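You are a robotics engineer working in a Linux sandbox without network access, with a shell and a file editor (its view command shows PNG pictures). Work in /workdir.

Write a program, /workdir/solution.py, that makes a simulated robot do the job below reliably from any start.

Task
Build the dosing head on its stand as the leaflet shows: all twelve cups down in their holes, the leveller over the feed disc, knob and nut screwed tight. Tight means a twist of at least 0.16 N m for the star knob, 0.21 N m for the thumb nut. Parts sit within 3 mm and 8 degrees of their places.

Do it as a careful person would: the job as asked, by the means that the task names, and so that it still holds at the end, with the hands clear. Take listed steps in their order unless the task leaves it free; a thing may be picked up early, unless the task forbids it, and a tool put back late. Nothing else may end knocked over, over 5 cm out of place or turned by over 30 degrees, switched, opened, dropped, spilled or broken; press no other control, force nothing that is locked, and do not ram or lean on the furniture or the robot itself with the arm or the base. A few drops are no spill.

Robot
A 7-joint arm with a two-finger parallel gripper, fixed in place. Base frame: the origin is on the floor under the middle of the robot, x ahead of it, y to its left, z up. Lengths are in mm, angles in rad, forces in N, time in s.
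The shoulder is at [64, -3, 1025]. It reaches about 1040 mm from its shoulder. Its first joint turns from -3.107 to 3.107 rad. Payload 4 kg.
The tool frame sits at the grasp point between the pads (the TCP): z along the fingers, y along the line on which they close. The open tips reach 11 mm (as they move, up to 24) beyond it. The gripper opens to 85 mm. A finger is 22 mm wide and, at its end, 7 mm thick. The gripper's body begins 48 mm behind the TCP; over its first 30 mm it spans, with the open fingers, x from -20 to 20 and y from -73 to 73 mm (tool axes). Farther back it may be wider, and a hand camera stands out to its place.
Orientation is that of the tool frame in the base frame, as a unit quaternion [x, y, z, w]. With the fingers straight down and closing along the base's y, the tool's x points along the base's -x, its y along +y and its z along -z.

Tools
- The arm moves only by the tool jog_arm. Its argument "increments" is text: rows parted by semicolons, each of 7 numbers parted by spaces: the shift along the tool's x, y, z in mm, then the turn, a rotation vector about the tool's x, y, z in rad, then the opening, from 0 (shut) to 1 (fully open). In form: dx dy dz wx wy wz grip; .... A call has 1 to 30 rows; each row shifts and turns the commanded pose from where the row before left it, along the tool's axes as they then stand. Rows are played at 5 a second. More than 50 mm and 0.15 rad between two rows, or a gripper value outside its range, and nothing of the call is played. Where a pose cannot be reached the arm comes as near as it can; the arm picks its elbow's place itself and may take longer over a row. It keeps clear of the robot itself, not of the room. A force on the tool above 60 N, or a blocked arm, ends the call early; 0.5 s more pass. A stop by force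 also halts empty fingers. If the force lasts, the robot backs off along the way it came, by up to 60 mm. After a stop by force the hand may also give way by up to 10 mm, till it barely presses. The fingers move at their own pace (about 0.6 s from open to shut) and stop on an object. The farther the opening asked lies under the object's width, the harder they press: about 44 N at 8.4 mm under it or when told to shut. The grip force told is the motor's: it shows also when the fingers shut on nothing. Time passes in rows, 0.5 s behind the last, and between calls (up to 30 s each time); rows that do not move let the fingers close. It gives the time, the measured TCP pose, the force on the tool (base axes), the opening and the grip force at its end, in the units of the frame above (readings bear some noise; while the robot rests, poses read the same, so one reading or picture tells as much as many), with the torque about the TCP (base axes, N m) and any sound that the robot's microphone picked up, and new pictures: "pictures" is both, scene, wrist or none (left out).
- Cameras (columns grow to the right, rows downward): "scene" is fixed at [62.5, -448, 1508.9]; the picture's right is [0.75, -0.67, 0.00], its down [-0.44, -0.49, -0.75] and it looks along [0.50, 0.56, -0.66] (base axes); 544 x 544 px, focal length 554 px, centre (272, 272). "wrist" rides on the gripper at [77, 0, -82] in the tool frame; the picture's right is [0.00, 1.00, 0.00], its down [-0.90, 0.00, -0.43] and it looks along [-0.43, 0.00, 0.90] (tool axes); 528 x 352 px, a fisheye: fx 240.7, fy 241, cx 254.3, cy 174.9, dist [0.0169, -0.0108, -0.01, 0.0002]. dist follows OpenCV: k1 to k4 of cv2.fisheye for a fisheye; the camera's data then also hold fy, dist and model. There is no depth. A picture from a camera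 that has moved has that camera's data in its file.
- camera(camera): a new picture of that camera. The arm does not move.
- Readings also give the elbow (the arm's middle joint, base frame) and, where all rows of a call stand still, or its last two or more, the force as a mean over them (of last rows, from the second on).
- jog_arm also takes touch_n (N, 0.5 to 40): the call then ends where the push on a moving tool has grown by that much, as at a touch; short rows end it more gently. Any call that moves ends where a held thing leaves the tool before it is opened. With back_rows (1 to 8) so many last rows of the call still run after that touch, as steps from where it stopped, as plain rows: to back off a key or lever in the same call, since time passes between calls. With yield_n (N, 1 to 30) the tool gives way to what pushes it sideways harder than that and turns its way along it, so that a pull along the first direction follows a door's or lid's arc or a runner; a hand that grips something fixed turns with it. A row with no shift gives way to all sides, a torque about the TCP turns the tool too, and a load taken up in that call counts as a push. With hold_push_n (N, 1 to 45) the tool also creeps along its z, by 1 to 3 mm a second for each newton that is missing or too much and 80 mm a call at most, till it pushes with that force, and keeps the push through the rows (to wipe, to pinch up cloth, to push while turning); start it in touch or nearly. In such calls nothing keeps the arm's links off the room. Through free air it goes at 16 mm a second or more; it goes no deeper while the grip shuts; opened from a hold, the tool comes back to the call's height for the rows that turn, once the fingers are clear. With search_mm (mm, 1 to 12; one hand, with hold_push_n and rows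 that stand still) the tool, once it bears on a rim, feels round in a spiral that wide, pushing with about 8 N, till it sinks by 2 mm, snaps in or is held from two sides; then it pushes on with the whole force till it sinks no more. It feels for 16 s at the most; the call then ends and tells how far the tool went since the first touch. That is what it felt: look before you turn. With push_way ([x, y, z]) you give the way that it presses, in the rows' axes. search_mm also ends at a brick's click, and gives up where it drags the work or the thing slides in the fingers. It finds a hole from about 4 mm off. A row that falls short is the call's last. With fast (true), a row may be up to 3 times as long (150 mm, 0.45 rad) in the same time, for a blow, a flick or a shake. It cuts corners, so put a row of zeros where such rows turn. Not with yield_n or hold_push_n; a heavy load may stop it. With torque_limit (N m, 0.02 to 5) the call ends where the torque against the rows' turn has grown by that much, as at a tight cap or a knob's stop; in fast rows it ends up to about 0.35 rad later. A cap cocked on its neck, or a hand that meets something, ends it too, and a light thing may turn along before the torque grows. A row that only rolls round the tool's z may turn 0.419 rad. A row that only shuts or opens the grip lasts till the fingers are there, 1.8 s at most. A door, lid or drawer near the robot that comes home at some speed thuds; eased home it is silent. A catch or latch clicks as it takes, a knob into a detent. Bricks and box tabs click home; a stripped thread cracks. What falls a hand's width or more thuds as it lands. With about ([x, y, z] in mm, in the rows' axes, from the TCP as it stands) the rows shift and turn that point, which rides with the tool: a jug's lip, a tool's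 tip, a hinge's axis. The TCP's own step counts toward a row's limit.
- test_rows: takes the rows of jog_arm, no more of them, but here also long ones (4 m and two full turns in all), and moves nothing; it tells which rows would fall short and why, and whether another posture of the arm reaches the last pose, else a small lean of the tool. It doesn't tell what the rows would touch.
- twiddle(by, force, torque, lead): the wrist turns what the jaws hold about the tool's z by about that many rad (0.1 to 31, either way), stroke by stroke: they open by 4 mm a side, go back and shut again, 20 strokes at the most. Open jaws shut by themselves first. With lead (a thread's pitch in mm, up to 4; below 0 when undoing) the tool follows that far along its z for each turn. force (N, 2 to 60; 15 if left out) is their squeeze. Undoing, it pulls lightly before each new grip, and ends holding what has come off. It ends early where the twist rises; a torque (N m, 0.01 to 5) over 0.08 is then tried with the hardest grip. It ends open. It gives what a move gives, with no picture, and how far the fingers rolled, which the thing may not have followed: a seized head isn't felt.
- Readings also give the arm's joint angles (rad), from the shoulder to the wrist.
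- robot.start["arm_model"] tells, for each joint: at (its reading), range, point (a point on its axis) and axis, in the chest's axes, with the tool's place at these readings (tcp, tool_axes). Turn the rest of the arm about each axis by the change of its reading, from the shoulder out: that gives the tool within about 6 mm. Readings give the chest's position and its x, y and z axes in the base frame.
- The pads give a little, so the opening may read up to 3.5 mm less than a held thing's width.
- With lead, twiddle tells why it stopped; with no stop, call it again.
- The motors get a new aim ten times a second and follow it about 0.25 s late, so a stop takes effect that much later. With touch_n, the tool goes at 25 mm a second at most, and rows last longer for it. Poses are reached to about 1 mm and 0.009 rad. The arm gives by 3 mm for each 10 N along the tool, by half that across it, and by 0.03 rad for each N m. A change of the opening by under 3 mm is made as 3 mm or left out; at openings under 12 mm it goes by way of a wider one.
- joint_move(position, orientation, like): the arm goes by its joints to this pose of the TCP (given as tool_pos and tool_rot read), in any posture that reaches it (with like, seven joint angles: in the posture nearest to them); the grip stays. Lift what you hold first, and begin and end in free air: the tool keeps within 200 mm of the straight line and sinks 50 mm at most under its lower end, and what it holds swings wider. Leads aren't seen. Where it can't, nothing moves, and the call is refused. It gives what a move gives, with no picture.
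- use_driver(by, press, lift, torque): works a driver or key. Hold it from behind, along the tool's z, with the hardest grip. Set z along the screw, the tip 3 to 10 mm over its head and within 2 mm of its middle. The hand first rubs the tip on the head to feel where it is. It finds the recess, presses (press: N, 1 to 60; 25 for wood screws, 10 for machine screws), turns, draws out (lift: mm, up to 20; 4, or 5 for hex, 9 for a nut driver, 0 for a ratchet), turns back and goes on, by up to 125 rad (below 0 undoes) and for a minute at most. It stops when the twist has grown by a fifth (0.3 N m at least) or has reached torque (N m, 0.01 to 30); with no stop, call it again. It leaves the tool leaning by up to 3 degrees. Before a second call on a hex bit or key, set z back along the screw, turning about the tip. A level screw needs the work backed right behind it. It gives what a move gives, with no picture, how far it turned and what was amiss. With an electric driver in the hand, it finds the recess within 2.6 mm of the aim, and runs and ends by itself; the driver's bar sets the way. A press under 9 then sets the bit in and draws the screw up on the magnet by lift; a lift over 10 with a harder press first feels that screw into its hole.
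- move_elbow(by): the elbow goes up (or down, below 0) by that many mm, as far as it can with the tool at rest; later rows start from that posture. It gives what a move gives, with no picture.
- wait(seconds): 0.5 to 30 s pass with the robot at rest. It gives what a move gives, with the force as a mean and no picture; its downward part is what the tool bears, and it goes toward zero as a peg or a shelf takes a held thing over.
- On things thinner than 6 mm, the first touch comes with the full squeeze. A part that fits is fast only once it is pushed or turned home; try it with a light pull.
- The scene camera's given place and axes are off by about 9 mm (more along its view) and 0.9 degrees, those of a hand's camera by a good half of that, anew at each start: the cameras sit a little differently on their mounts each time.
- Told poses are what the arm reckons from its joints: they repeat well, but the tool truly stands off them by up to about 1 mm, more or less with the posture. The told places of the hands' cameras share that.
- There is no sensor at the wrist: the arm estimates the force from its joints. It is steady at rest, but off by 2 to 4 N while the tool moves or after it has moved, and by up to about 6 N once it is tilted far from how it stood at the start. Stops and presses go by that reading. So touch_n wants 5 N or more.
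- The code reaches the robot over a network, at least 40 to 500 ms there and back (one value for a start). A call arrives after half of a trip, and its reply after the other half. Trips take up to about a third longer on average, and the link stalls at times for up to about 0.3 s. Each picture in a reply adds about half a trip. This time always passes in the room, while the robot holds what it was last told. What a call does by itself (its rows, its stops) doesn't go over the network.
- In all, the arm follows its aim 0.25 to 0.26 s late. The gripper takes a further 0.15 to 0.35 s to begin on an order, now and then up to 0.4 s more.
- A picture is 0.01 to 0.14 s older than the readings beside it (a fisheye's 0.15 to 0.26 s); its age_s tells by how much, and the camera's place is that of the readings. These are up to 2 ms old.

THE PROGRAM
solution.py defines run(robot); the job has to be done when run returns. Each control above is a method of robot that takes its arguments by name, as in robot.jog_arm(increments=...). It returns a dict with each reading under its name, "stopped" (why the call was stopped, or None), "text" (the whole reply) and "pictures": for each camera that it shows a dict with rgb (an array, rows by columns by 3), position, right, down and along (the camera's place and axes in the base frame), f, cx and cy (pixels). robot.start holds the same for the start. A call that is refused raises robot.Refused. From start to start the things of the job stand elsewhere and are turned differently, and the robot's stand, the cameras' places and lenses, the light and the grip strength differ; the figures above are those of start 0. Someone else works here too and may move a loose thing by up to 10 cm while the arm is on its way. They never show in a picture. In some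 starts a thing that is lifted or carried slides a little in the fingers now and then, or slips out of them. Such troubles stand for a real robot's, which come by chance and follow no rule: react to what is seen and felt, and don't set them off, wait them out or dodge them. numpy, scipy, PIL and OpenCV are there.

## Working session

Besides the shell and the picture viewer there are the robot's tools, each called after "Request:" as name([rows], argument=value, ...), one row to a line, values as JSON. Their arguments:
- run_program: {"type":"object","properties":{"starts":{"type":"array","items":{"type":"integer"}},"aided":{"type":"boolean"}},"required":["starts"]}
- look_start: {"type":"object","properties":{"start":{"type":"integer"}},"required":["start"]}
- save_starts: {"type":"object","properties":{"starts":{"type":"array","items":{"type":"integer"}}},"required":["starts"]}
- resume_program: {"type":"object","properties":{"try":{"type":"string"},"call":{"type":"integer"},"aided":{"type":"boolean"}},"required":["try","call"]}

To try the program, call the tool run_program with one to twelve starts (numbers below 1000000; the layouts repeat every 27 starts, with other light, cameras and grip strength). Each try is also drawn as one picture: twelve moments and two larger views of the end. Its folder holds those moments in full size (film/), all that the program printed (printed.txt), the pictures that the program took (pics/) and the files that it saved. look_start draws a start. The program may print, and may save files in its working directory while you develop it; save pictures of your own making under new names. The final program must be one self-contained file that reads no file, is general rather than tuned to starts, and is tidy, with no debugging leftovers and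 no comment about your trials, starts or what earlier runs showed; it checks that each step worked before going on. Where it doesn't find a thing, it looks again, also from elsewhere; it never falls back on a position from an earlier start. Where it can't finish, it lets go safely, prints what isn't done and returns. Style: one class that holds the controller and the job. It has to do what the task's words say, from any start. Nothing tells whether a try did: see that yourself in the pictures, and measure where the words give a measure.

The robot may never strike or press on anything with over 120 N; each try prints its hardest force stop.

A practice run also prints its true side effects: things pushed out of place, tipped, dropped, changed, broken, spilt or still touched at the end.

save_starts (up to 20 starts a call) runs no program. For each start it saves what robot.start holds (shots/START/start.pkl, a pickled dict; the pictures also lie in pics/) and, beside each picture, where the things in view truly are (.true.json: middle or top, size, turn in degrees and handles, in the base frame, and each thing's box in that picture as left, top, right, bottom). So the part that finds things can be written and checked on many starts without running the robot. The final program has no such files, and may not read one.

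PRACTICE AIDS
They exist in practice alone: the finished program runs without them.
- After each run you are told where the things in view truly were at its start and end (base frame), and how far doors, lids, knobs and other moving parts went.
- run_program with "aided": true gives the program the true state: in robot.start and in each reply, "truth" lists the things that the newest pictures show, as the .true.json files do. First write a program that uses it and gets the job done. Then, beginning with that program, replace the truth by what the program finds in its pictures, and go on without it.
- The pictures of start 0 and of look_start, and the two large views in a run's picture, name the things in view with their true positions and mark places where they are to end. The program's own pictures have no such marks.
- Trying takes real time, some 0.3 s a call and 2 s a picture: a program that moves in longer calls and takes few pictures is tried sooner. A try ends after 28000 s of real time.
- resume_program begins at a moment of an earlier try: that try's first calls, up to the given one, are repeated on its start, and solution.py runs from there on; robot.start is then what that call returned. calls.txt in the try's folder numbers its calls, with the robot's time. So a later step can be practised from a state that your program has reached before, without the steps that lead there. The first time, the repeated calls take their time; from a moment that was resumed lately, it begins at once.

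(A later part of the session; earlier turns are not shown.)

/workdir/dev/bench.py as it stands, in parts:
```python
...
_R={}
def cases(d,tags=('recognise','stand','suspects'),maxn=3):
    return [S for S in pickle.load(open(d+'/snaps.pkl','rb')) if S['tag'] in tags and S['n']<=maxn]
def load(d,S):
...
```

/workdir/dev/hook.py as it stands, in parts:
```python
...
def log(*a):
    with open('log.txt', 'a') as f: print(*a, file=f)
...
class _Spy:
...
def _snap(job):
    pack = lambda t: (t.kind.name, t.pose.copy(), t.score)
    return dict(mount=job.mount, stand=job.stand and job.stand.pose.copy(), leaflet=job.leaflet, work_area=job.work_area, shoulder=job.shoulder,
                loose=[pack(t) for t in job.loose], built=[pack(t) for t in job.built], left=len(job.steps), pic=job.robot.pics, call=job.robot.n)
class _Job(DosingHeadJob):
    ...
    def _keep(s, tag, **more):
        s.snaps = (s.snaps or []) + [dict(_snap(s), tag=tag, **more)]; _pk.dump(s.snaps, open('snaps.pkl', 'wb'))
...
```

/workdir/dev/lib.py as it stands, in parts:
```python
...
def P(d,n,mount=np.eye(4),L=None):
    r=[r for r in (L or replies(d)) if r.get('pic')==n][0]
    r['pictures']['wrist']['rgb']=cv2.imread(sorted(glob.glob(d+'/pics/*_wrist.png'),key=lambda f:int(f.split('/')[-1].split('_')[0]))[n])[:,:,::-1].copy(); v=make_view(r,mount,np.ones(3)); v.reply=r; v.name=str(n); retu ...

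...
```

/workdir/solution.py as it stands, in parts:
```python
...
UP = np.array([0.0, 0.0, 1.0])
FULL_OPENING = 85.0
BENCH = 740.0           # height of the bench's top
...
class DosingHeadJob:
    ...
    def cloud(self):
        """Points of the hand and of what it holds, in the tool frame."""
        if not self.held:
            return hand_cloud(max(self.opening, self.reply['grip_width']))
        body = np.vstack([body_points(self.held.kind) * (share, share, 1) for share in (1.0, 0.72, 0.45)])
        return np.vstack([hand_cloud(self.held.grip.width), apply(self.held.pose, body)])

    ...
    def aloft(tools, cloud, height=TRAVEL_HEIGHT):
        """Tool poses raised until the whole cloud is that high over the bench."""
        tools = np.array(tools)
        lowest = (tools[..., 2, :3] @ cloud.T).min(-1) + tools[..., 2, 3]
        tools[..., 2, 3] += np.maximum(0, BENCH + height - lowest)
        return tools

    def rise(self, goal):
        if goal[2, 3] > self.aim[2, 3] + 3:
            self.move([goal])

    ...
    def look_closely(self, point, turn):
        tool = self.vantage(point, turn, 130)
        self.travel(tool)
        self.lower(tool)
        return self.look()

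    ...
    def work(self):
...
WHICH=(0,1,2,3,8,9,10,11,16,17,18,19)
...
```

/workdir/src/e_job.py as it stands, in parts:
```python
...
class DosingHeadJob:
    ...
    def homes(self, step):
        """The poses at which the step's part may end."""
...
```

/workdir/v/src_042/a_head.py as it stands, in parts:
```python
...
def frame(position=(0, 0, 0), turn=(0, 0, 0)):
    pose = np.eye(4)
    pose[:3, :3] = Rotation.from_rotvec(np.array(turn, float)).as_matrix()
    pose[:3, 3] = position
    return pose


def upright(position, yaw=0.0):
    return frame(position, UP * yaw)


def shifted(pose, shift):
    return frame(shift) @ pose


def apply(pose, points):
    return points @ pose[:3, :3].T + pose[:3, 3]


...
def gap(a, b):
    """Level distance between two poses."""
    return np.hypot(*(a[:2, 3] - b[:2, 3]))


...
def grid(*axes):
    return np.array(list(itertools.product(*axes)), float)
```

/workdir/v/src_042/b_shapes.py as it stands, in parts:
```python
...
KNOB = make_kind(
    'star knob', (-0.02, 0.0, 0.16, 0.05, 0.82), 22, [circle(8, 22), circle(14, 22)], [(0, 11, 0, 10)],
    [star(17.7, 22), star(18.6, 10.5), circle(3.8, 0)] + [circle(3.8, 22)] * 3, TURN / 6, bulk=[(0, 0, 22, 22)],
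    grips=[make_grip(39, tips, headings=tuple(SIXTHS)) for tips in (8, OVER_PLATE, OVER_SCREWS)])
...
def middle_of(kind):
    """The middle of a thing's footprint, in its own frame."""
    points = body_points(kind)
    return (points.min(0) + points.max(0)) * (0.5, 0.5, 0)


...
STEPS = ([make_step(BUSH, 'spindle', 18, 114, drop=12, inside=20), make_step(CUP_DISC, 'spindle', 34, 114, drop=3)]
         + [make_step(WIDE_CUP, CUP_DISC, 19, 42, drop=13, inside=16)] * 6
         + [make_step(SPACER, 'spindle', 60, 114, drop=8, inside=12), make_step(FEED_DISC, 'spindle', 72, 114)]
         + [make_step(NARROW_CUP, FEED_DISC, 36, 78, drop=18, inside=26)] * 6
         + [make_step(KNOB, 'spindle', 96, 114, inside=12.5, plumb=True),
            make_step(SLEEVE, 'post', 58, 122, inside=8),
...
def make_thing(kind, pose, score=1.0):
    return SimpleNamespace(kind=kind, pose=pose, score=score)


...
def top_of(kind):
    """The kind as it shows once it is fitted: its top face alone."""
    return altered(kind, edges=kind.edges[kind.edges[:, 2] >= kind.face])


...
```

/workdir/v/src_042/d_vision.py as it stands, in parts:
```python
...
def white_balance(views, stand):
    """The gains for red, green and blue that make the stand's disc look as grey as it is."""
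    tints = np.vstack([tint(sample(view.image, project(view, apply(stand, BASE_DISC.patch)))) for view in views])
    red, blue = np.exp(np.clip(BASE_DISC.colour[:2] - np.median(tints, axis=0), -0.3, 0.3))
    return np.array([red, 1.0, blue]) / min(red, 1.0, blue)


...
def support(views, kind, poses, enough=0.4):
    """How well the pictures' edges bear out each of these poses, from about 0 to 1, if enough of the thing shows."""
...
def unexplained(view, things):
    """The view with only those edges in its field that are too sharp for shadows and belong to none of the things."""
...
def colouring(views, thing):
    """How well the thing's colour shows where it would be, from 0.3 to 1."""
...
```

```bash
cd /workdir && cat dev/off.py | head -30; cat > dev/bhome.py <<'EOF'
exec(open('/workdir/dev/bench.py').read())
def at_home(job,vs,step,home,mode):
    kind=step.kind
    large=[job.stand]+job.built
    if mode=='un': vs=[unexplained(v,large) for v in vs]
    turns=np.arange(0,kind.period,0.1) if kind is KNOB else [0]
    moves=grid((-1,0,1),(-1,0,1),np.arange(0,step.entry-step.foot+1),turns)
    poses=[shifted(home@upright((0,0,0),m[3]),m[:3]) for m in moves]
    sc=support(vs,top_of(kind),poses)-0.03*abs(moves[:,:2]).sum(1)
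    b=sc.argmax(); th=make_thing(kind,poses[b])
    return moves[b,2],sc[b],colouring(vs,th),sc[moves[:,2]<=3].max()
out=[]
for d in sorted(glob.glob('/workdir/runs/'+sys.argv[1]+'*')):
    try: SS=[S for S in cases(d) if S.get('reach')==24 and np.linalg.norm(S['middle'][:2]-S['stand'][:2,3])<90]
    except Exception as e: continue
    for S in SS:
        job,vs,part,T=load(d,S)
        bal=white_balance([P(d,n,job.mount,_R[d]) for n in (13,14,15,16)],job.stand.pose)
        for v in vs: v.balance=bal
        TT=[t for v in vs for t in v.reply.get('truth',[])]
        for back in (0,1):
            if back:
                if not job.built: break
                job.built.pop(); job.steps=STEPS[len(STEPS)-len(job.steps)-1:]
            step=job.steps[0]
            for home in job.homes(step):
                g=gap(home,frame(S['middle']))
                if g>36: continue
                tr=[t for t in TT if step.kind.name in t['name'] and np.hypot(*(np.array(t['centre'])[:2]-apply(home,middle_of(step.kind))[:2]))<5]
                tz=(round(tr[0]['centre'][2]-home[2,3]-step.kind.height/2) if tr else 'none') if TT else ('built?' if back else '?')
                r=[at_home(job,vs,step,home,m) for m in ('raw','un')]
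                print(d[-16:].split('/')[-1],S['pic'],step.kind.name,'back' if back else '','gap %d'%g,'TRUE',tz,*['| z %d s %.2f c %.2f seated %.2f'%x for x in r],flush=True)
EOF
timeout 550 python3 dev/bhome.py 043 > /tmp/h043.txt; cat /tmp/h043.txt
```

```text
exec(open('/workdir/dev/lib.py').read())
class Fake:
    Refused=Exception
    def __init__(s,n): s.start=pickle.load(open(f'/workdir/shots/{n}/start.pkl','rb'))
def job_for(n):
    return DosingHeadJob(Fake(n))
043_start2700 23 thrust bush  gap 7 TRUE 0 | z 0 s 0.65 c 0.64 seated 0.65 | z 0 s 0.64 c 0.67 seated 0.64
043_start2700 30 cup disc  gap 2 TRUE 0 | z 0 s 0.85 c 0.74 seated 0.85 | z 1 s 0.71 c 0.74 seated 0.71
043_start2700 30 thrust bush back gap 2 TRUE 0 | z 33 s 0.29 c 0.31 seated 0.29 | z 30 s 0.24 c 0.31 seated 0.22
043_start2700 36 cup disc  gap 0 TRUE 0 | z 0 s 0.88 c 0.74 seated 0.88 | z 1 s 0.73 c 0.74 seated 0.73
043_start2700 36 thrust bush back gap 0 TRUE 0 | z 27 s 0.44 c 0.31 seated 0.34 | z 28 s 0.36 c 0.30 seated 0.23
043_start2700 46 wide cup  gap 5 TRUE 0 | z 0 s 0.86 c 0.67 seated 0.86 | z 0 s 0.53 c 0.67 seated 0.53
043_start57 23 thrust bush  gap 7 TRUE 0 | z 0 s 0.60 c 0.67 seated 0.60 | z 1 s 0.61 c 0.67 seated 0.61
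043_start57 30 cup disc  gap 0 TRUE 0 | z 0 s 0.87 c 0.71 seated 0.87 | z 0 s 0.81 c 0.71 seated 0.81
043_start57 30 thrust bush back gap 0 TRUE 0 | z 27 s 0.32 c 0.31 seated 0.19 | z 24 s 0.28 c 0.31 seated 0.15
043_start57 36 cup disc  gap 0 TRUE 0 | z 0 s 0.88 c 0.71 seated 0.88 | z 0 s 0.81 c 0.71 seated 0.81
043_start57 36 thrust bush back gap 0 TRUE 0 | z 26 s 0.32 c 0.31 seated 0.23 | z 25 s 0.28 c 0.31 seated 0.19
043_start57 55 wide cup  gap 0 TRUE -1 | z 0 s 0.95 c 0.74 seated 0.95 | z 0 s 0.57 c 0.74 seated 0.57
043_start57 61 wide cup  gap 0 TRUE -1 | z 1 s 0.96 c 0.73 seated 0.96 | z 0 s 0.57 c 0.72 seated 0.57
043_start57 74 wide cup  gap 0 TRUE 0 | z 0 s 0.94 c 0.59 seated 0.94 | z 0 s 0.59 c 0.66 seated 0.59
043_start57 74 wide cup back gap 0 TRUE 0 | z 0 s 0.94 c 0.59 seated 0.94 | z 0 s 0.59 c 0.66 seated 0.59
043_start57 80 wide cup  gap 0 TRUE 0 | z 0 s 0.93 c 0.67 seated 0.93 | z 0 s 0.58 c 0.73 seated 0.58
043_start57 80 wide cup back gap 0 TRUE 0 | z 0 s 0.93 c 0.67 seated 0.93 | z 0 s 0.58 c 0.73 seated 0.58
043_start57 107 dose spacer  gap 0 TRUE 0 | z 0 s 0.70 c 0.68 seated 0.70 | z 0 s 0.39 c 0.68 seated 0.39
043_start57 113 dose spacer  gap 0 TRUE 0 | z 0 s 0.70 c 0.68 seated 0.70 | z 0 s 0.38 c 0.68 seated 0.38
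043_start57 131 dose spacer  gap 0 TRUE 0 | z 0 s 0.68 c 0.68 seated 0.68 | z 0 s 0.37 c 0.68 seated 0.37
043_start57 164 dose spacer  gap 0 TRUE 0 | z 0 s 0.69 c 0.68 seated 0.69 | z 0 s 0.37 c 0.68 seated 0.37
043_start57 197 dose spacer  gap 0 TRUE 0 | z 1 s 0.68 c 0.68 seated 0.68 | z 0 s 0.37 c 0.68 seated 0.37
043_start57 230 dose spacer  gap 0 TRUE 0 | z 0 s 0.70 c 0.68 seated 0.70 | z 0 s 0.39 c 0.68 seated 0.39
043_start57 263 dose spacer  gap 0 TRUE 0 | z 1 s 0.71 c 0.68 seated 0.71 | z 0 s 0.38 c 0.68 seated 0.38
043_start57 296 dose spacer  gap 0 TRUE 0 | z 0 s 0.69 c 0.68 seated 0.69 | z 0 s 0.40 c 0.68 seated 0.40
043_start61 23 thrust bush  gap 7 TRUE 0 | z 0 s 0.54 c 0.68 seated 0.54 | z 0 s 0.53 c 0.68 seated 0.53
043_start61 30 cup disc  gap 3 TRUE 0 | z 0 s 0.86 c 0.69 seated 0.86 | z 0 s 0.76 c 0.69 seated 0.76
043_start61 30 thrust bush back gap 3 TRUE 0 | z 26 s 0.33 c 0.30 seated 0.28 | z 28 s 0.29 c 0.31 seated 0.21
043_start61 36 cup disc  gap 0 TRUE 0 | z 0 s 0.86 c 0.69 seated 0.86 | z 0 s 0.78 c 0.69 seated 0.78
043_start61 36 thrust bush back gap 0 TRUE 0 | z 28 s 0.35 c 0.30 seated 0.29 | z 28 s 0.30 c 0.30 seated 0.22
043_start61 55 wide cup  gap 1 TRUE 0 | z 0 s 0.96 c 0.69 seated 0.96 | z 0 s 0.53 c 0.69 seated 0.53
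043_start61 61 wide cup  gap 0 TRUE 0 | z 0 s 0.96 c 0.62 seated 0.96 | z 0 s 0.54 c 0.62 seated 0.54
043_start61 74 wide cup  gap 0 TRUE 0 | z 0 s 0.96 c 0.67 seated 0.96 | z 0 s 0.62 c 0.67 seated 0.62
043_start61 74 wide cup back gap 0 TRUE 0 | z 0 s 0.96 c 0.67 seated 0.96 | z 0 s 0.62 c 0.67 seated 0.62
043_start61 80 wide cup  gap 0 TRUE 0 | z 0 s 0.95 c 0.65 seated 0.95 | z 0 s 0.60 c 0.65 seated 0.60
043_start61 80 wide cup back gap 0 TRUE 0 | z 0 s 0.95 c 0.65 seated 0.95 | z 0 s 0.60 c 0.65 seated 0.60
043_start61 113 dose spacer  gap 0 TRUE 0 | z 1 s 0.71 c 0.66 seated 0.71 | z 0 s 0.40 c 0.66 seated 0.40
043_start61 119 dose spacer  gap 0 TRUE 0 | z 1 s 0.72 c 0.65 seated 0.72 | z 0 s 0.40 c 0.65 seated 0.40
043_start61 126 feed disc  gap 0 TRUE 0 | z 0 s 0.83 c 0.85 seated 0.83 | z 1 s 0.58 c 0.85 seated 0.58
043_start61 126 dose spacer back gap 0 TRUE 0 | z 24 s 0.54 c 0.34 seated 0.29 | z 24 s 0.38 c 0.34 seated 0.14
043_start61 132 feed disc  gap 17 TRUE 0 | z 0 s 0.83 c 0.85 seated 0.83 | z 0 s 0.58 c 0.85 seated 0.58
043_start61 132 dose spacer back gap 17 TRUE 0 | z 24 s 0.59 c 0.34 seated 0.29 | z 24 s 0.40 c 0.34 seated 0.11
043_start61 138 feed disc  gap 18 TRUE 0 | z 0 s 0.84 c 0.84 seated 0.84 | z 1 s 0.63 c 0.84 seated 0.63
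043_start61 138 dose spacer back gap 18 TRUE 0 | z 24 s 0.59 c 0.34 seated 0.40 | z 24 s 0.43 c 0.34 seated 0.17
043_start61 143 feed disc  gap 21 TRUE 0 | z 0 s 0.83 c 0.83 seated 0.83 | z 0 s 0.62 c 0.83 seated 0.62
043_start61 143 dose spacer back gap 21 TRUE 0 | z 23 s 0.58 c 0.34 seated 0.28 | z 23 s 0.43 c 0.34 seated 0.13
043_start61 164 feed disc  gap 19 TRUE 0 | z 1 s 0.84 c 0.85 seated 0.84 | z 1 s 0.61 c 0.85 seated 0.61
043_start61 164 dose spacer back gap 19 TRUE 0 | z 25 s 0.60 c 0.34 seated 0.26 | z 23 s 0.42 c 0.34 seated 0.14
043_start61 197 feed disc  gap 19 TRUE 0 | z 1 s 0.83 c 0.85 seated 0.83 | z 1 s 0.59 c 0.85 seated 0.59
043_start61 197 dose spacer back gap 19 TRUE 0 | z 24 s 0.57 c 0.35 seated 0.27 | z 24 s 0.39 c 0.35 seated 0.11
043_start61 230 feed disc  gap 18 TRUE 0 | z 0 s 0.82 c 0.85 seated 0.82 | z 0 s 0.58 c 0.85 seated 0.58
043_start61 230 dose spacer back gap 18 TRUE 0 | z 24 s 0.58 c 0.35 seated 0.28 | z 23 s 0.41 c 0.35 seated 0.12
043_start61 263 feed disc  gap 18 TRUE 0 | z 1 s 0.83 c 0.86 seated 0.83 | z 1 s 0.60 c 0.86 seated 0.60
043_start61 263 dose spacer back gap 18 TRUE 0 | z 25 s 0.56 c 0.35 seated 0.28 | z 25 s 0.39 c 0.35 seated 0.11
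043_start73 26 thrust bush  gap 7 TRUE 0 | z 0 s 0.58 c 0.70 seated 0.58 | z 0 s 0.53 c 0.71 seated 0.53
043_start73 33 cup disc  gap 0 TRUE 0 | z 0 s 0.78 c 0.72 seated 0.78 | z 0 s 0.56 c 0.72 seated 0.56
043_start73 33 thrust bush back gap 0 TRUE 0 | z 26 s 0.29 c 0.31 seated 0.24 | z 26 s 0.27 c 0.31 seated 0.18
043_start73 39 cup disc  gap 0 TRUE 0 | z 0 s 0.81 c 0.73 seated 0.81 | z 0 s 0.57 c 0.73 seated 0.57
043_start73 39 thrust bush back gap 0 TRUE 0 | z 27 s 0.30 c 0.31 seated 0.22 | z 28 s 0.26 c 0.31 seated 0.16
043_start73 55 wide cup  gap 7 TRUE 0 | z 0 s 0.90 c 0.59 seated 0.90 | z 0 s 0.50 c 0.59 seated 0.50
043_start73 64 wide cup  gap 1 TRUE 0 | z 0 s 0.92 c 0.56 seated 0.92 | z 0 s 0.49 c 0.56 seated 0.49
043_start73 74 wide cup  gap 5 TRUE -1 | z 0 s 0.93 c 0.74 seated 0.93 | z 0 s 0.57 c 0.74 seated 0.57
043_start73 74 wide cup back gap 5 TRUE -1 | z 0 s 0.93 c 0.74 seated 0.93 | z 0 s 0.57 c 0.74 seated 0.57
043_start73 101 dose spacer  gap 0 TRUE 0 | z 1 s 0.67 c 0.69 seated 0.67 | z 1 s 0.37 c 0.68 seated 0.37
043_start73 107 dose spacer  gap 0 TRUE 0 | z 1 s 0.67 c 0.69 seated 0.67 | z 1 s 0.36 c 0.68 seated 0.36
043_start73 125 dose spacer  gap 0 TRUE 0 | z 1 s 0.67 c 0.69 seated 0.67 | z 1 s 0.36 c 0.68 seated 0.36
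043_start73 143 dose spacer  gap 0 TRUE 0 | z 1 s 0.67 c 0.68 seated 0.67 | z 1 s 0.35 c 0.67 seated 0.35
043_start73 164 dose spacer  gap 0 TRUE 0 | z 1 s 0.69 c 0.68 seated 0.69 | z 1 s 0.35 c 0.68 seated 0.35
043_start73 182 dose spacer  gap 0 TRUE 0 | z 1 s 0.68 c 0.69 seated 0.68 | z 1 s 0.36 c 0.68 seated 0.36
043_start73 203 dose spacer  gap 0 TRUE 0 | z 1 s 0.68 c 0.69 seated 0.68 | z 1 s 0.34 c 0.69 seated 0.34
043_start73 221 dose spacer  gap 0 TRUE 0 | z 1 s 0.67 c 0.68 seated 0.67 | z 1 s 0.36 c 0.67 seated 0.36
043_start73 239 dose spacer  gap 0 TRUE 0 | z 0 s 0.67 c 0.69 seated 0.67 | z 1 s 0.34 c 0.68 seated 0.34
043_start73 257 dose spacer  gap 0 TRUE 0 | z 1 s 0.65 c 0.68 seated 0.65 | z 1 s 0.36 c 0.67 seated 0.36
043_start73 278 dose spacer  gap 0 TRUE 0 | z 0 s 0.65 c 0.69 seated 0.65 | z 1 s 0.35 c 0.68 seated 0.35
043_start73 296 dose spacer  gap 0 TRUE 0 | z 1 s 0.65 c 0.69 seated 0.65 | z 1 s 0.35 c 0.68 seated 0.35
043_start73 314 dose spacer  gap 0 TRUE 0 | z 1 s 0.68 c 0.69 seated 0.68 | z 1 s 0.36 c 0.68 seated 0.36
043_start73 332 dose spacer  gap 0 TRUE 0 | z 1 s 0.67 c 0.69 seated 0.67 | z 1 s 0.35 c 0.68 seated 0.35
```

```bash
cd /workdir && sed -i "s/for m in ('raw','un')/for m in ('raw',)/" dev/bhome.py && (timeout 560 python3 dev/bhome.py '03[5-9]' > /tmp/h03.txt 2>&1 & timeout 560 python3 dev/bhome.py '04[0-2]' > /tmp/h04.txt 2>&1; wait); python3 - <<'EOF'
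import re,collections
G=collections.defaultdict(list)
for f in ('/tmp/h03.txt','/tmp/h04.txt'):
    for l in open(f):
        m=re.match(r'(\S+) (\d+) (.*?) (back)? ?gap (\d+) TRUE (\S+) \| z (\S+) s (\S+) c (\S+) seated (\S+)',l)
        if not m: print(l[:100]); continue
        d,pic,k,b,g,t,z,s,c,se=m.groups()
        t='home' if t in('0','-1','1','built?') else t
        G[k.strip(),b,t].append((round(float(s)*float(c),2),float(s),float(c),z,d,pic))
for k,v in sorted(G.items(),key=str):
    v.sort(); print(k,len(v),v[:2] if k[2]=='home' else v[-3:])
EOF
```

```text
('cup disc', None, 'none') 1 [(0.05, 0.08, 0.63, '0', '035_start60', '30')]
('dose spacer', 'back', 'home') 1 [(0.5, 0.73, 0.69, '2', '035_start68', '73')]
('feed disc', None, 'none') 1 [(0.04, 0.09, 0.45, '0', '035_start68', '73')]
('narrow cup', 'back', 'none') 1 [(0.15, 0.35, 0.43, '8', '035_start60', '147')]
('narrow cup', None, 'none') 2 [(0.11, 0.32, 0.35, '5', '039_start69', '91'), (0.15, 0.35, 0.43, '8', '035_start60', '147')]
('star knob', 'back', 'none') 2 [(0.58, 0.6, 0.97, '1', '038_start64', '216'), (0.64, 0.65, 0.98, '1', '038_start64', '222')]
('thrust bush', 'back', 'home') 1 [(0.25, 0.49, 0.51, '0', '035_start60', '30')]
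('thrust bush', None, '?') 13 [(0.44, 0.64, 0.68, '3', '042_start2700', '47'), (0.44, 0.65, 0.68, '2', '042_start2700', '29'), (0.45, 0.65, 0.69, '2', '042_start2700', '119')]
('wide cup', 'back', 'home') 1 [(0.6, 0.96, 0.63, '0', '040_start233', '43')]
```

```bash
cd /workdir && cp -r src v/src_043 && cat > dev/exp_home.py <<'EOF'
# practice only: close looks at each place before and after its part goes in
class _Drop(_Job):
    def probe(s, tag, kind, home):
        spot = home[:3,3]*(1,1,0)+UP*BENCH+np.r_[np.random.uniform(-8,8,2),0]
        s.rise(s.aloft(s.aim, s.cloud())); s.opening=FULL_OPENING
        views=[s.look_closely(spot,t) for t in (0,1.5,-1.5)]
        s._keep(tag, n=3, part=kind.name, home=home)
    def install(s):
        step=s.steps[0]; n=len(STEPS)-len(s.steps)
        if n in WHICH: s.probe('before', step.kind, s.homes(step)[0])
        super().install()
        if n in WHICH and n not in (7,15): s.probe('after', step.kind, s.built[-1].pose)
def run(robot):
    t=_tm.process_time(); job=_Drop(_Spy(robot)); job.work(); _pk.dump(_snap(job), open('state.pkl', 'wb')); log('END cpu', round(_tm.process_time() - t), 'left', len(job.steps))
EOF
( cat src/*.py dev/hook.py; echo "WHICH=(0,1,2,7,8,9,10,15,16,17,18,19)"; cat dev/exp_home.py ) > solution.py; python3 -m py_compile solution.py
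```

```text
(no output)
```

Request:
run_program(starts=[57,60,64,68,73,78], aided=true)

```text
start 57: the program ran to its end; ended at 1752 s after 829 calls; force stops 0; side effects: none; picture: runs/044_start57/film.png
truly, at the start (base frame, mm): thrust bush middle [411.0, 198.0, 748.0], turned 40.0 degrees; cup disc middle [431.0, 421.0, 753.0], turned -25.0 degrees; wide cup middle [199.0, 472.0, 754.0], turned 58.0 degrees; wide cup middle [212.0, 280.0, 754.0], turned -80.0 degrees; wide cup middle [327.0, 552.0, 754.0], turned 179.0 degrees; wide cup middle [348.0, 297.0, 754.0], turned 66.0 degrees; wide cup middle [495.0, 125.0, 754.0], turned -115.0 degrees; wide cup middle [265.0, 377.0, 754.0], turned -150.0 degrees; dose spacer middle [523.0, 25.0, 746.0], turned -137.0 degrees; feed disc middle [782.0, 131.0, 752.0], turned 26.0 degrees; narrow cup middle [817.0, -16.0, 763.0], turned -55.0 degrees; narrow cup middle [622.0, -104.0, 763.0], turned -1.0 degrees; narrow cup middle [688.0, -44.0, 763.0], turned -43.0 degrees; narrow cup middle [654.0, 59.0, 763.0], turned 80.0 degrees; narrow cup middle [928.0, -22.0, 763.0], turned 70.0 degrees; narrow cup middle [729.0, -115.0, 763.0], turned 161.0 degrees
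truly, at the end (base frame, mm): cup disc middle [605.0, 265.0, 787.0], turned -46.0 degrees; wide cup middle [567.0, 229.0, 773.0], turned 104.0 degrees; wide cup middle [617.0, 215.0, 773.0], turned 74.0 degrees; feed disc middle [605.0, 265.0, 824.0], turned 13.0 degrees; narrow cup middle [642.0, 301.0, 799.0], turned -4.0 degrees; narrow cup middle [616.0, 214.0, 799.0], turned 82.0 degrees; narrow cup middle [567.0, 230.0, 799.0], turned -8.0 degrees; narrow cup middle [592.0, 316.0, 799.0], turned 112.0 degrees; narrow cup middle [654.0, 251.0, 799.0], turned 49.0 degrees; narrow cup middle [555.0, 279.0, 799.0], turned -167.0 degrees; post sleeve middle [674.0, 196.0, 811.0], turned -117.0 degrees; leaf leveller middle [654.0, 215.0, 835.0], turned -45.0 degrees; star knob middle [605.0, 265.0, 848.0], turned 31.0 degrees; thumb nut middle [673.0, 197.0, 854.0], turned 64.0 degrees
The dosing head is built.

start 60: the program ran to its end; ended at 1949 s after 823 calls; force stops 0; side effects: none; picture: runs/044_start60/film.png
truly, at the start (base frame, mm): thrust bush middle [432.0, 245.0, 748.0], turned -8.0 degrees; cup disc middle [620.0, 387.0, 753.0], turned -108.0 degrees; wide cup middle [433.0, 485.0, 754.0], turned -28.0 degrees; wide cup middle [403.0, 115.0, 754.0], turned 71.0 degrees; wide cup middle [618.0, 528.0, 754.0], turned 51.0 degrees; wide cup middle [376.0, 576.0, 754.0], turned 40.0 degrees; wide cup middle [366.0, 382.0, 754.0], turned -7.0 degrees; wide cup middle [477.0, 607.0, 754.0], turned 69.0 degrees; dose spacer middle [488.0, 246.0, 746.0], turned 91.0 degrees; feed disc middle [654.0, -68.0, 752.0], turned 180.0 degrees; narrow cup middle [385.0, 32.0, 763.0], turned -13.0 degrees; narrow cup middle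 [412.0, -244.0, 763.0], turned 4.0 degrees; narrow cup middle [491.0, 102.0, 763.0], turned 47.0 degrees; narrow cup middle [492.0, -233.0, 763.0], turned 69.0 degrees; narrow cup middle [590.0, -233.0, 763.0], turned -138.0 degrees; narrow cup middle [525.0, -41.0, 763.0], turned -159.0 degrees
truly, at the end (base frame, mm): cup disc middle [615.0, 160.0, 787.0], turned -150.0 degrees; wide cup middle [589.0, 115.0, 773.0], turned -26.0 degrees; wide cup middle [563.0, 159.0, 773.0], turned -8.0 degrees; wide cup middle [641.0, 204.0, 773.0], turned 35.0 degrees; wide cup middle [589.0, 204.0, 773.0], turned -78.0 degrees; feed disc middle [615.0, 160.0, 824.0], turned -149.0 degrees; narrow cup middle [588.0, 204.0, 799.0], turned 12.0 degrees; narrow cup middle [641.0, 115.0, 799.0], turned 33.0 degrees; narrow cup middle [562.0, 159.0, 799.0], turned 60.0 degrees; narrow cup middle [641.0, 204.0, 799.0], turned 126.0 degrees; narrow cup middle [666.0, 160.0, 799.0], turned -87.0 degrees; narrow cup middle [590.0, 115.0, 799.0], turned -116.0 degrees; post sleeve middle [615.0, 64.0, 811.0], turned 150.0 degrees; leaf leveller middle [615.0, 90.0, 835.0], turned -91.0 degrees; star knob middle [615.0, 160.0, 847.0], turned 59.0 degrees; thumb nut middle [615.0, 63.0, 854.0], turned -68.0 degrees
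The dosing head is built.

start 64: the program ran to its end; ended at 1885 s after 948 calls; force stops 0; side effects: none; picture: runs/044_start64/film.png
truly, at the start (base frame, mm): thrust bush middle [700.0, 393.0, 748.0], turned -118.0 degrees; cup disc middle [684.0, 565.0, 753.0], turned 167.0 degrees; wide cup middle [545.0, 479.0, 754.0], turned 81.0 degrees; wide cup middle [447.0, 474.0, 754.0], turned 175.0 degrees; wide cup middle [433.0, 553.0, 754.0], turned 112.0 degrees; wide cup middle [437.0, 660.0, 754.0], turned -173.0 degrees; wide cup middle [542.0, 660.0, 754.0], turned 4.0 degrees; wide cup middle [547.0, 376.0, 754.0], turned -35.0 degrees; dose spacer middle [475.0, 419.0, 746.0], turned -11.0 degrees; feed disc middle [683.0, 12.0, 752.0], turned -83.0 degrees; narrow cup middle [462.0, 241.0, 763.0], turned -140.0 degrees; narrow cup middle [524.0, 88.0, 763.0], turned 166.0 degrees; narrow cup middle [614.0, -132.0, 763.0], turned 100.0 degrees; narrow cup middle [540.0, -63.0, 763.0], turned 72.0 degrees; narrow cup middle [523.0, -217.0, 763.0], turned -126.0 degrees; narrow cup middle [571.0, 202.0, 763.0], turned -27.0 degrees
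truly, at the end (base frame, mm): cup disc middle [665.0, 260.0, 787.0], turned 90.0 degrees; wide cup middle [639.0, 215.0, 773.0], turned 128.0 degrees; wide cup middle [614.0, 260.0, 773.0], turned -70.0 degrees; feed disc middle [665.0, 260.0, 824.0], turned -90.0 degrees; narrow cup middle [718.0, 260.0, 799.0], turned -129.0 degrees; narrow cup middle [691.0, 214.0, 799.0], turned 130.0 degrees; narrow cup middle [640.0, 215.0, 799.0], turned 134.0 degrees; narrow cup middle [640.0, 305.0, 799.0], turned 65.0 degrees; narrow cup middle [614.0, 260.0, 799.0], turned -55.0 degrees; narrow cup middle [691.0, 305.0, 799.0], turned -7.0 degrees; post sleeve middle [666.0, 163.0, 811.0], turned 147.0 degrees; leaf leveller middle [665.0, 190.0, 835.0], turned -90.0 degrees; star knob middle [665.0, 260.0, 848.0], turned 1.0 degrees; thumb nut middle [665.0, 163.0, 854.0], turned 55.0 degrees
Setback: the thrust bush slipped out of the fingers.
Setback: the wide cup slipped out of the fingers.
The dosing head is built.

start 68: the program ran to its end; ended at 1580 s after 816 calls; force stops 0; side effects: none; picture: runs/044_start68/film.png
truly, at the start (base frame, mm): thrust bush middle [679.0, 249.0, 748.0], turned -46.0 degrees; cup disc middle [694.0, 475.0, 753.0], turned -71.0 degrees; wide cup middle [457.0, 103.0, 754.0], turned -43.0 degrees; wide cup middle [553.0, 193.0, 754.0], turned -72.0 degrees; wide cup middle [472.0, 561.0, 754.0], turned -130.0 degrees; wide cup middle [572.0, 311.0, 754.0], turned -138.0 degrees; wide cup middle [494.0, 430.0, 754.0], turned -56.0 degrees; wide cup middle [484.0, 206.0, 754.0], turned 158.0 degrees; dose spacer middle [445.0, 280.0, 746.0], turned 162.0 degrees; feed disc middle [707.0, -155.0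, 752.0], turned -10.0 degrees; narrow cup middle [430.0, -214.0, 763.0], turned -95.0 degrees; narrow cup middle [559.0, 75.0, 763.0], turned -153.0 degrees; narrow cup middle [506.0, -384.0, 763.0], turned -81.0 degrees; narrow cup middle [457.0, -43.0, 763.0], turned 73.0 degrees; narrow cup middle [539.0, -232.0, 763.0], turned -23.0 degrees; narrow cup middle [445.0, -297.0, 763.0], turned -180.0 degrees
truly, at the end (base frame, mm): cup disc middle [665.0, 110.0, 787.0], turned -30.0 degrees; wide cup middle [639.0, 65.0, 773.0], turned 15.0 degrees; wide cup middle [613.0, 109.0, 773.0], turned -25.0 degrees; feed disc middle [665.0, 110.0, 824.0], turned 30.0 degrees; narrow cup middle [638.0, 155.0, 799.0], turned -159.0 degrees; narrow cup middle [718.0, 110.0, 799.0], turned 166.0 degrees; narrow cup middle [639.0, 65.0, 799.0], turned -22.0 degrees; narrow cup middle [692.0, 65.0, 799.0], turned 34.0 degrees; narrow cup middle [613.0, 109.0, 799.0], turned 18.0 degrees; narrow cup middle [692.0, 155.0, 799.0], turned -131.0 degrees; post sleeve middle [665.0, 12.0, 811.0], turned 3.0 degrees; leaf leveller middle [665.0, 40.0, 835.0], turned -90.0 degrees; star knob middle [665.0, 110.0, 848.0], turned 0.0 degrees; thumb nut middle [665.0, 13.0, 854.0], turned -164.0 degrees
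The dosing head is built.

start 73: the program ran to its end; ended at 2271 s after 1111 calls; force stops 0; side effects: none; picture: runs/044_start73/film.png
truly, at the start (base frame, mm): thrust bush middle [452.0, 265.0, 748.0], turned -115.0 degrees; cup disc middle [617.0, 371.0, 753.0], turned 92.0 degrees; wide cup middle [730.0, 204.0, 754.0], turned 50.0 degrees; wide cup middle [537.0, 588.0, 754.0], turned 117.0 degrees; wide cup middle [426.0, 481.0, 754.0], turned -98.0 degrees; wide cup middle [439.0, 389.0, 754.0], turned 100.0 degrees; wide cup middle [649.0, 512.0, 754.0], turned 23.0 degrees; wide cup middle [518.0, 698.0, 754.0], turned -145.0 degrees; dose spacer middle [419.0, 171.0, 746.0], turned -176.0 degrees; feed disc middle [621.0, -13.0, 752.0], turned -103.0 degrees; narrow cup middle [423.0, -194.0, 763.0], turned -50.0 degrees; narrow cup middle [386.0, 115.0, 763.0], turned -145.0 degrees; narrow cup middle [775.0, -134.0, 763.0], turned -116.0 degrees; narrow cup middle [486.0, 186.0, 763.0], turned -54.0 degrees; narrow cup middle [448.0, 75.0, 763.0], turned -46.0 degrees; narrow cup middle [595.0, -191.0, 763.0], turned -63.0 degrees
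truly, at the end (base frame, mm): cup disc middle [615.0, 210.0, 787.0], turned 90.0 degrees; wide cup middle [588.0, 254.0, 773.0], turned -16.0 degrees; wide cup middle [590.0, 164.0, 773.0], turned -51.0 degrees; wide cup middle [640.0, 255.0, 773.0], turned 44.0 degrees; wide cup middle [563.0, 209.0, 773.0], turned -12.0 degrees; feed disc middle [615.0, 210.0, 824.0], turned -89.0 degrees; narrow cup middle [590.0, 164.0, 799.0], turned -48.0 degrees; narrow cup middle [588.0, 255.0, 799.0], turned 142.0 degrees; narrow cup middle [666.0, 210.0, 799.0], turned -103.0 degrees; narrow cup middle [563.0, 209.0, 799.0], turned -62.0 degrees; narrow cup middle [641.0, 165.0, 799.0], turned -82.0 degrees; narrow cup middle [640.0, 255.0, 799.0], turned -22.0 degrees; post sleeve middle [615.0, 113.0, 811.0], turned 37.0 degrees; leaf leveller middle [615.0, 140.0, 835.0], turned -90.0 degrees; star knob middle [615.0, 210.0, 848.0], turned -180.0 degrees; thumb nut middle [615.0, 113.0, 854.0], turned 103.0 degrees
Setback: the wide cup slipped out of the fingers.
Setback: the wide cup slipped out of the fingers.
Setback: the wide cup slipped out of the fingers.
The dosing head is built.

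start 78: the program ran to its end; ended at 1733 s after 831 calls; force stops 0; side effects: none; picture: runs/044_start78/film.png
truly, at the start (base frame, mm): thrust bush middle [416.0, 581.0, 748.0], turned 112.0 degrees; cup disc middle [496.0, 459.0, 753.0], turned 116.0 degrees; wide cup middle [373.0, 664.0, 754.0], turned 17.0 degrees; wide cup middle [274.0, 417.0, 754.0], turned 108.0 degrees; wide cup middle [464.0, 297.0, 754.0], turned 145.0 degrees; wide cup middle [327.0, 353.0, 754.0], turned 20.0 degrees; wide cup middle [165.0, 598.0, 754.0], turned 112.0 degrees; wide cup middle [226.0, 470.0, 754.0], turned 161.0 degrees; dose spacer middle [378.0, 263.0, 746.0], turned -101.0 degrees; feed disc middle [761.0, 179.0, 752.0], turned -136.0 degrees; narrow cup middle [862.0, 3.0, 763.0], turned 173.0 degrees; narrow cup middle [499.0, 118.0, 763.0], turned 152.0 degrees; narrow cup middle [788.0, 15.0, 763.0], turned -19.0 degrees; narrow cup middle [704.0, -46.0, 763.0], turned 64.0 degrees; narrow cup middle [535.0, 264.0, 763.0], turned -179.0 degrees; narrow cup middle [632.0, 119.0, 763.0], turned -81.0 degrees
truly, at the end (base frame, mm): cup disc middle [605.0, 336.0, 787.0], turned 75.0 degrees; wide cup middle [567.0, 299.0, 773.0], turned -15.0 degrees; wide cup middle [617.0, 286.0, 773.0], turned 38.0 degrees; feed disc middle [604.0, 336.0, 824.0], turned -105.0 degrees; narrow cup middle [655.0, 324.0, 799.0], turned 138.0 degrees; narrow cup middle [618.0, 286.0, 799.0], turned -161.0 degrees; narrow cup middle [641.0, 374.0, 799.0], turned 28.0 degrees; narrow cup middle [554.0, 350.0, 799.0], turned 95.0 degrees; narrow cup middle [591.0, 386.0, 799.0], turned -143.0 degrees; narrow cup middle [568.0, 300.0, 799.0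], turned -75.0 degrees; post sleeve middle [673.0, 267.0, 811.0], turned -147.0 degrees; leaf leveller middle [654.0, 287.0, 835.0], turned -45.0 degrees; star knob middle [604.0, 336.0, 848.0], turned 105.0 degrees; thumb nut middle [673.0, 268.0, 854.0], turned -27.0 degrees
The dosing head is built.
```

```bash
cd /workdir && cat > dev/bhome2.py <<'EOF'
exec(open('/workdir/dev/bench.py').read())
import collections
def at_home(vs,kind,home):
    turns=np.arange(0,kind.period,0.1) if kind is KNOB else [0]
    moves=grid((-1,0,1),(-1,0,1),np.arange(-3,30.1),turns)
    poses=[shifted(home@upright((0,0,0),m[3]),m[:3]) for m in moves]
    sc=support(vs,top_of(kind),poses)-0.03*abs(moves[:,:2]).sum(1)
    b=sc.argmax()
    return round(float(sc[moves[:,2]<=3].max()),2),round(float(colouring(vs,make_thing(kind,home))),2),round(float(sc[b]),2),int(moves[b,2])
G=collections.defaultdict(list)
for d in sorted(glob.glob('/workdir/runs/044*')):
    bal=None
    for S in cases(d,('before','after')):
        job,vs,part,T=load(d,S)
        if bal is None:
            s0=cases(d,('survey',),99) if 0 else [x for x in pickle.load(open(d+'/snaps.pkl','rb')) if x['tag']=='survey'][0]
            bal=white_balance([P(d,n,job.mount,_R[d]) for n in range(s0['pic']-3,s0['pic']+1)],job.stand.pose)
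        for v in vs: v.balance=bal
        G[part.name,S['tag']].append(at_home(vs,part,S['home']))
for k,v in G.items():
    a=np.array(v); print('%-12s %-6s'%k,'seated %.2f-%.2f col %.2f-%.2f prod %.2f-%.2f best %.2f-%.2f'%(a[:,0].min(),a[:,0].max(),a[:,1].min(),a[:,1].max(),(a[:,0]*a[:,1]).min(),(a[:,0]*a[:,1]).max(),a[:,2].min(),a[:,2].max()),a[:,3].astype(int).tolist())
EOF
python3 dev/bhome2.py
```

```text
thrust bush  before seated 0.07-0.13 col 0.32-0.32 prod 0.02-0.04 best 0.08-0.15 [-3, -3, -3, -3, 12, -3, 19]
thrust bush  after  seated 0.60-0.64 col 0.65-0.69 prod 0.39-0.44 best 0.60-0.64 [-1, -2, -3, 1, 1, 2]
cup disc     before seated 0.16-0.22 col 0.42-0.43 prod 0.07-0.09 best 0.16-0.22 [-3, -3, -3, -3, -3, -3]
cup disc     after  seated 0.85-0.88 col 0.69-0.73 prod 0.59-0.64 best 0.85-0.88 [0, 0, -1, 0, 0, 0]
wide cup     before seated 0.34-0.55 col 0.40-0.58 prod 0.19-0.25 best 0.37-0.55 [-3, 8, -3, 7, -3, -3, 5, 7, -3, -3, 7, -3, 6]
wide cup     after  seated 0.93-0.95 col 0.59-0.78 prod 0.55-0.73 best 0.93-0.95 [-2, -1, -1, -2, -1, 0]
dose spacer  before seated 0.18-0.32 col 0.31-0.32 prod 0.06-0.10 best 0.18-0.32 [14, -3, -3, -3, -3, 14]
dose spacer  after  seated 0.63-0.74 col 0.66-0.70 prod 0.43-0.50 best 0.63-0.74 [0, 1, 1, 1, 2, 0]
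feed disc    before seated 0.15-0.21 col 0.46-0.53 prod 0.07-0.10 best 0.15-0.21 [-3, -3, -3, -3, -3, -3]
feed disc    after  seated 0.83-0.87 col 0.82-0.86 prod 0.69-0.75 best 0.83-0.87 [1, 1, 1, 1, 0, 1]
narrow cup   before seated 0.24-0.36 col 0.30-0.34 prod 0.07-0.11 best 0.24-0.36 [2, 1, 5, -1, -3, 0, 2, 6, 5, 4, 5, -3]
narrow cup   after  seated 0.69-0.78 col 0.82-0.90 prod 0.59-0.70 best 0.69-0.78 [1, -1, -1, 1, -1, -3]
star knob    before seated 0.17-0.20 col 0.56-0.61 prod 0.10-0.12 best 0.17-0.20 [-3, -3, -3, 1, -3, -3]
star knob    after  seated 0.54-0.60 col 0.98-0.98 prod 0.53-0.59 best 0.54-0.60 [1, 0, 1, 0, 1, 0]
post sleeve  before seated 0.03-0.14 col 0.43-0.46 prod 0.01-0.06 best 0.05-0.14 [-3, -3, 28, -1, -2, -3]
post sleeve  after  seated 0.70-0.78 col 0.61-0.68 prod 0.43-0.53 best 0.70-0.78 [-1, 2, 2, 2, 2, 0]
leveller     before seated 0.16-0.19 col 0.31-0.31 prod 0.05-0.06 best 0.16-0.19 [-3, -3, -3, -3, -3, -3]
leveller     after  seated 0.63-0.70 col 0.63-0.76 prod 0.43-0.48 best 0.63-0.70 [2, 0, 2, 3, -2, 2]
thumb nut    before seated 0.08-0.16 col 0.31-0.31 prod 0.02-0.05 best 0.08-0.16 [2, -3, 2, -1, -3, 2]
thumb nut    after  seated 0.73-0.81 col 0.80-0.89 prod 0.59-0.69 best 0.74-0.81 [2, 1, 2, 2, 4, 3]
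```

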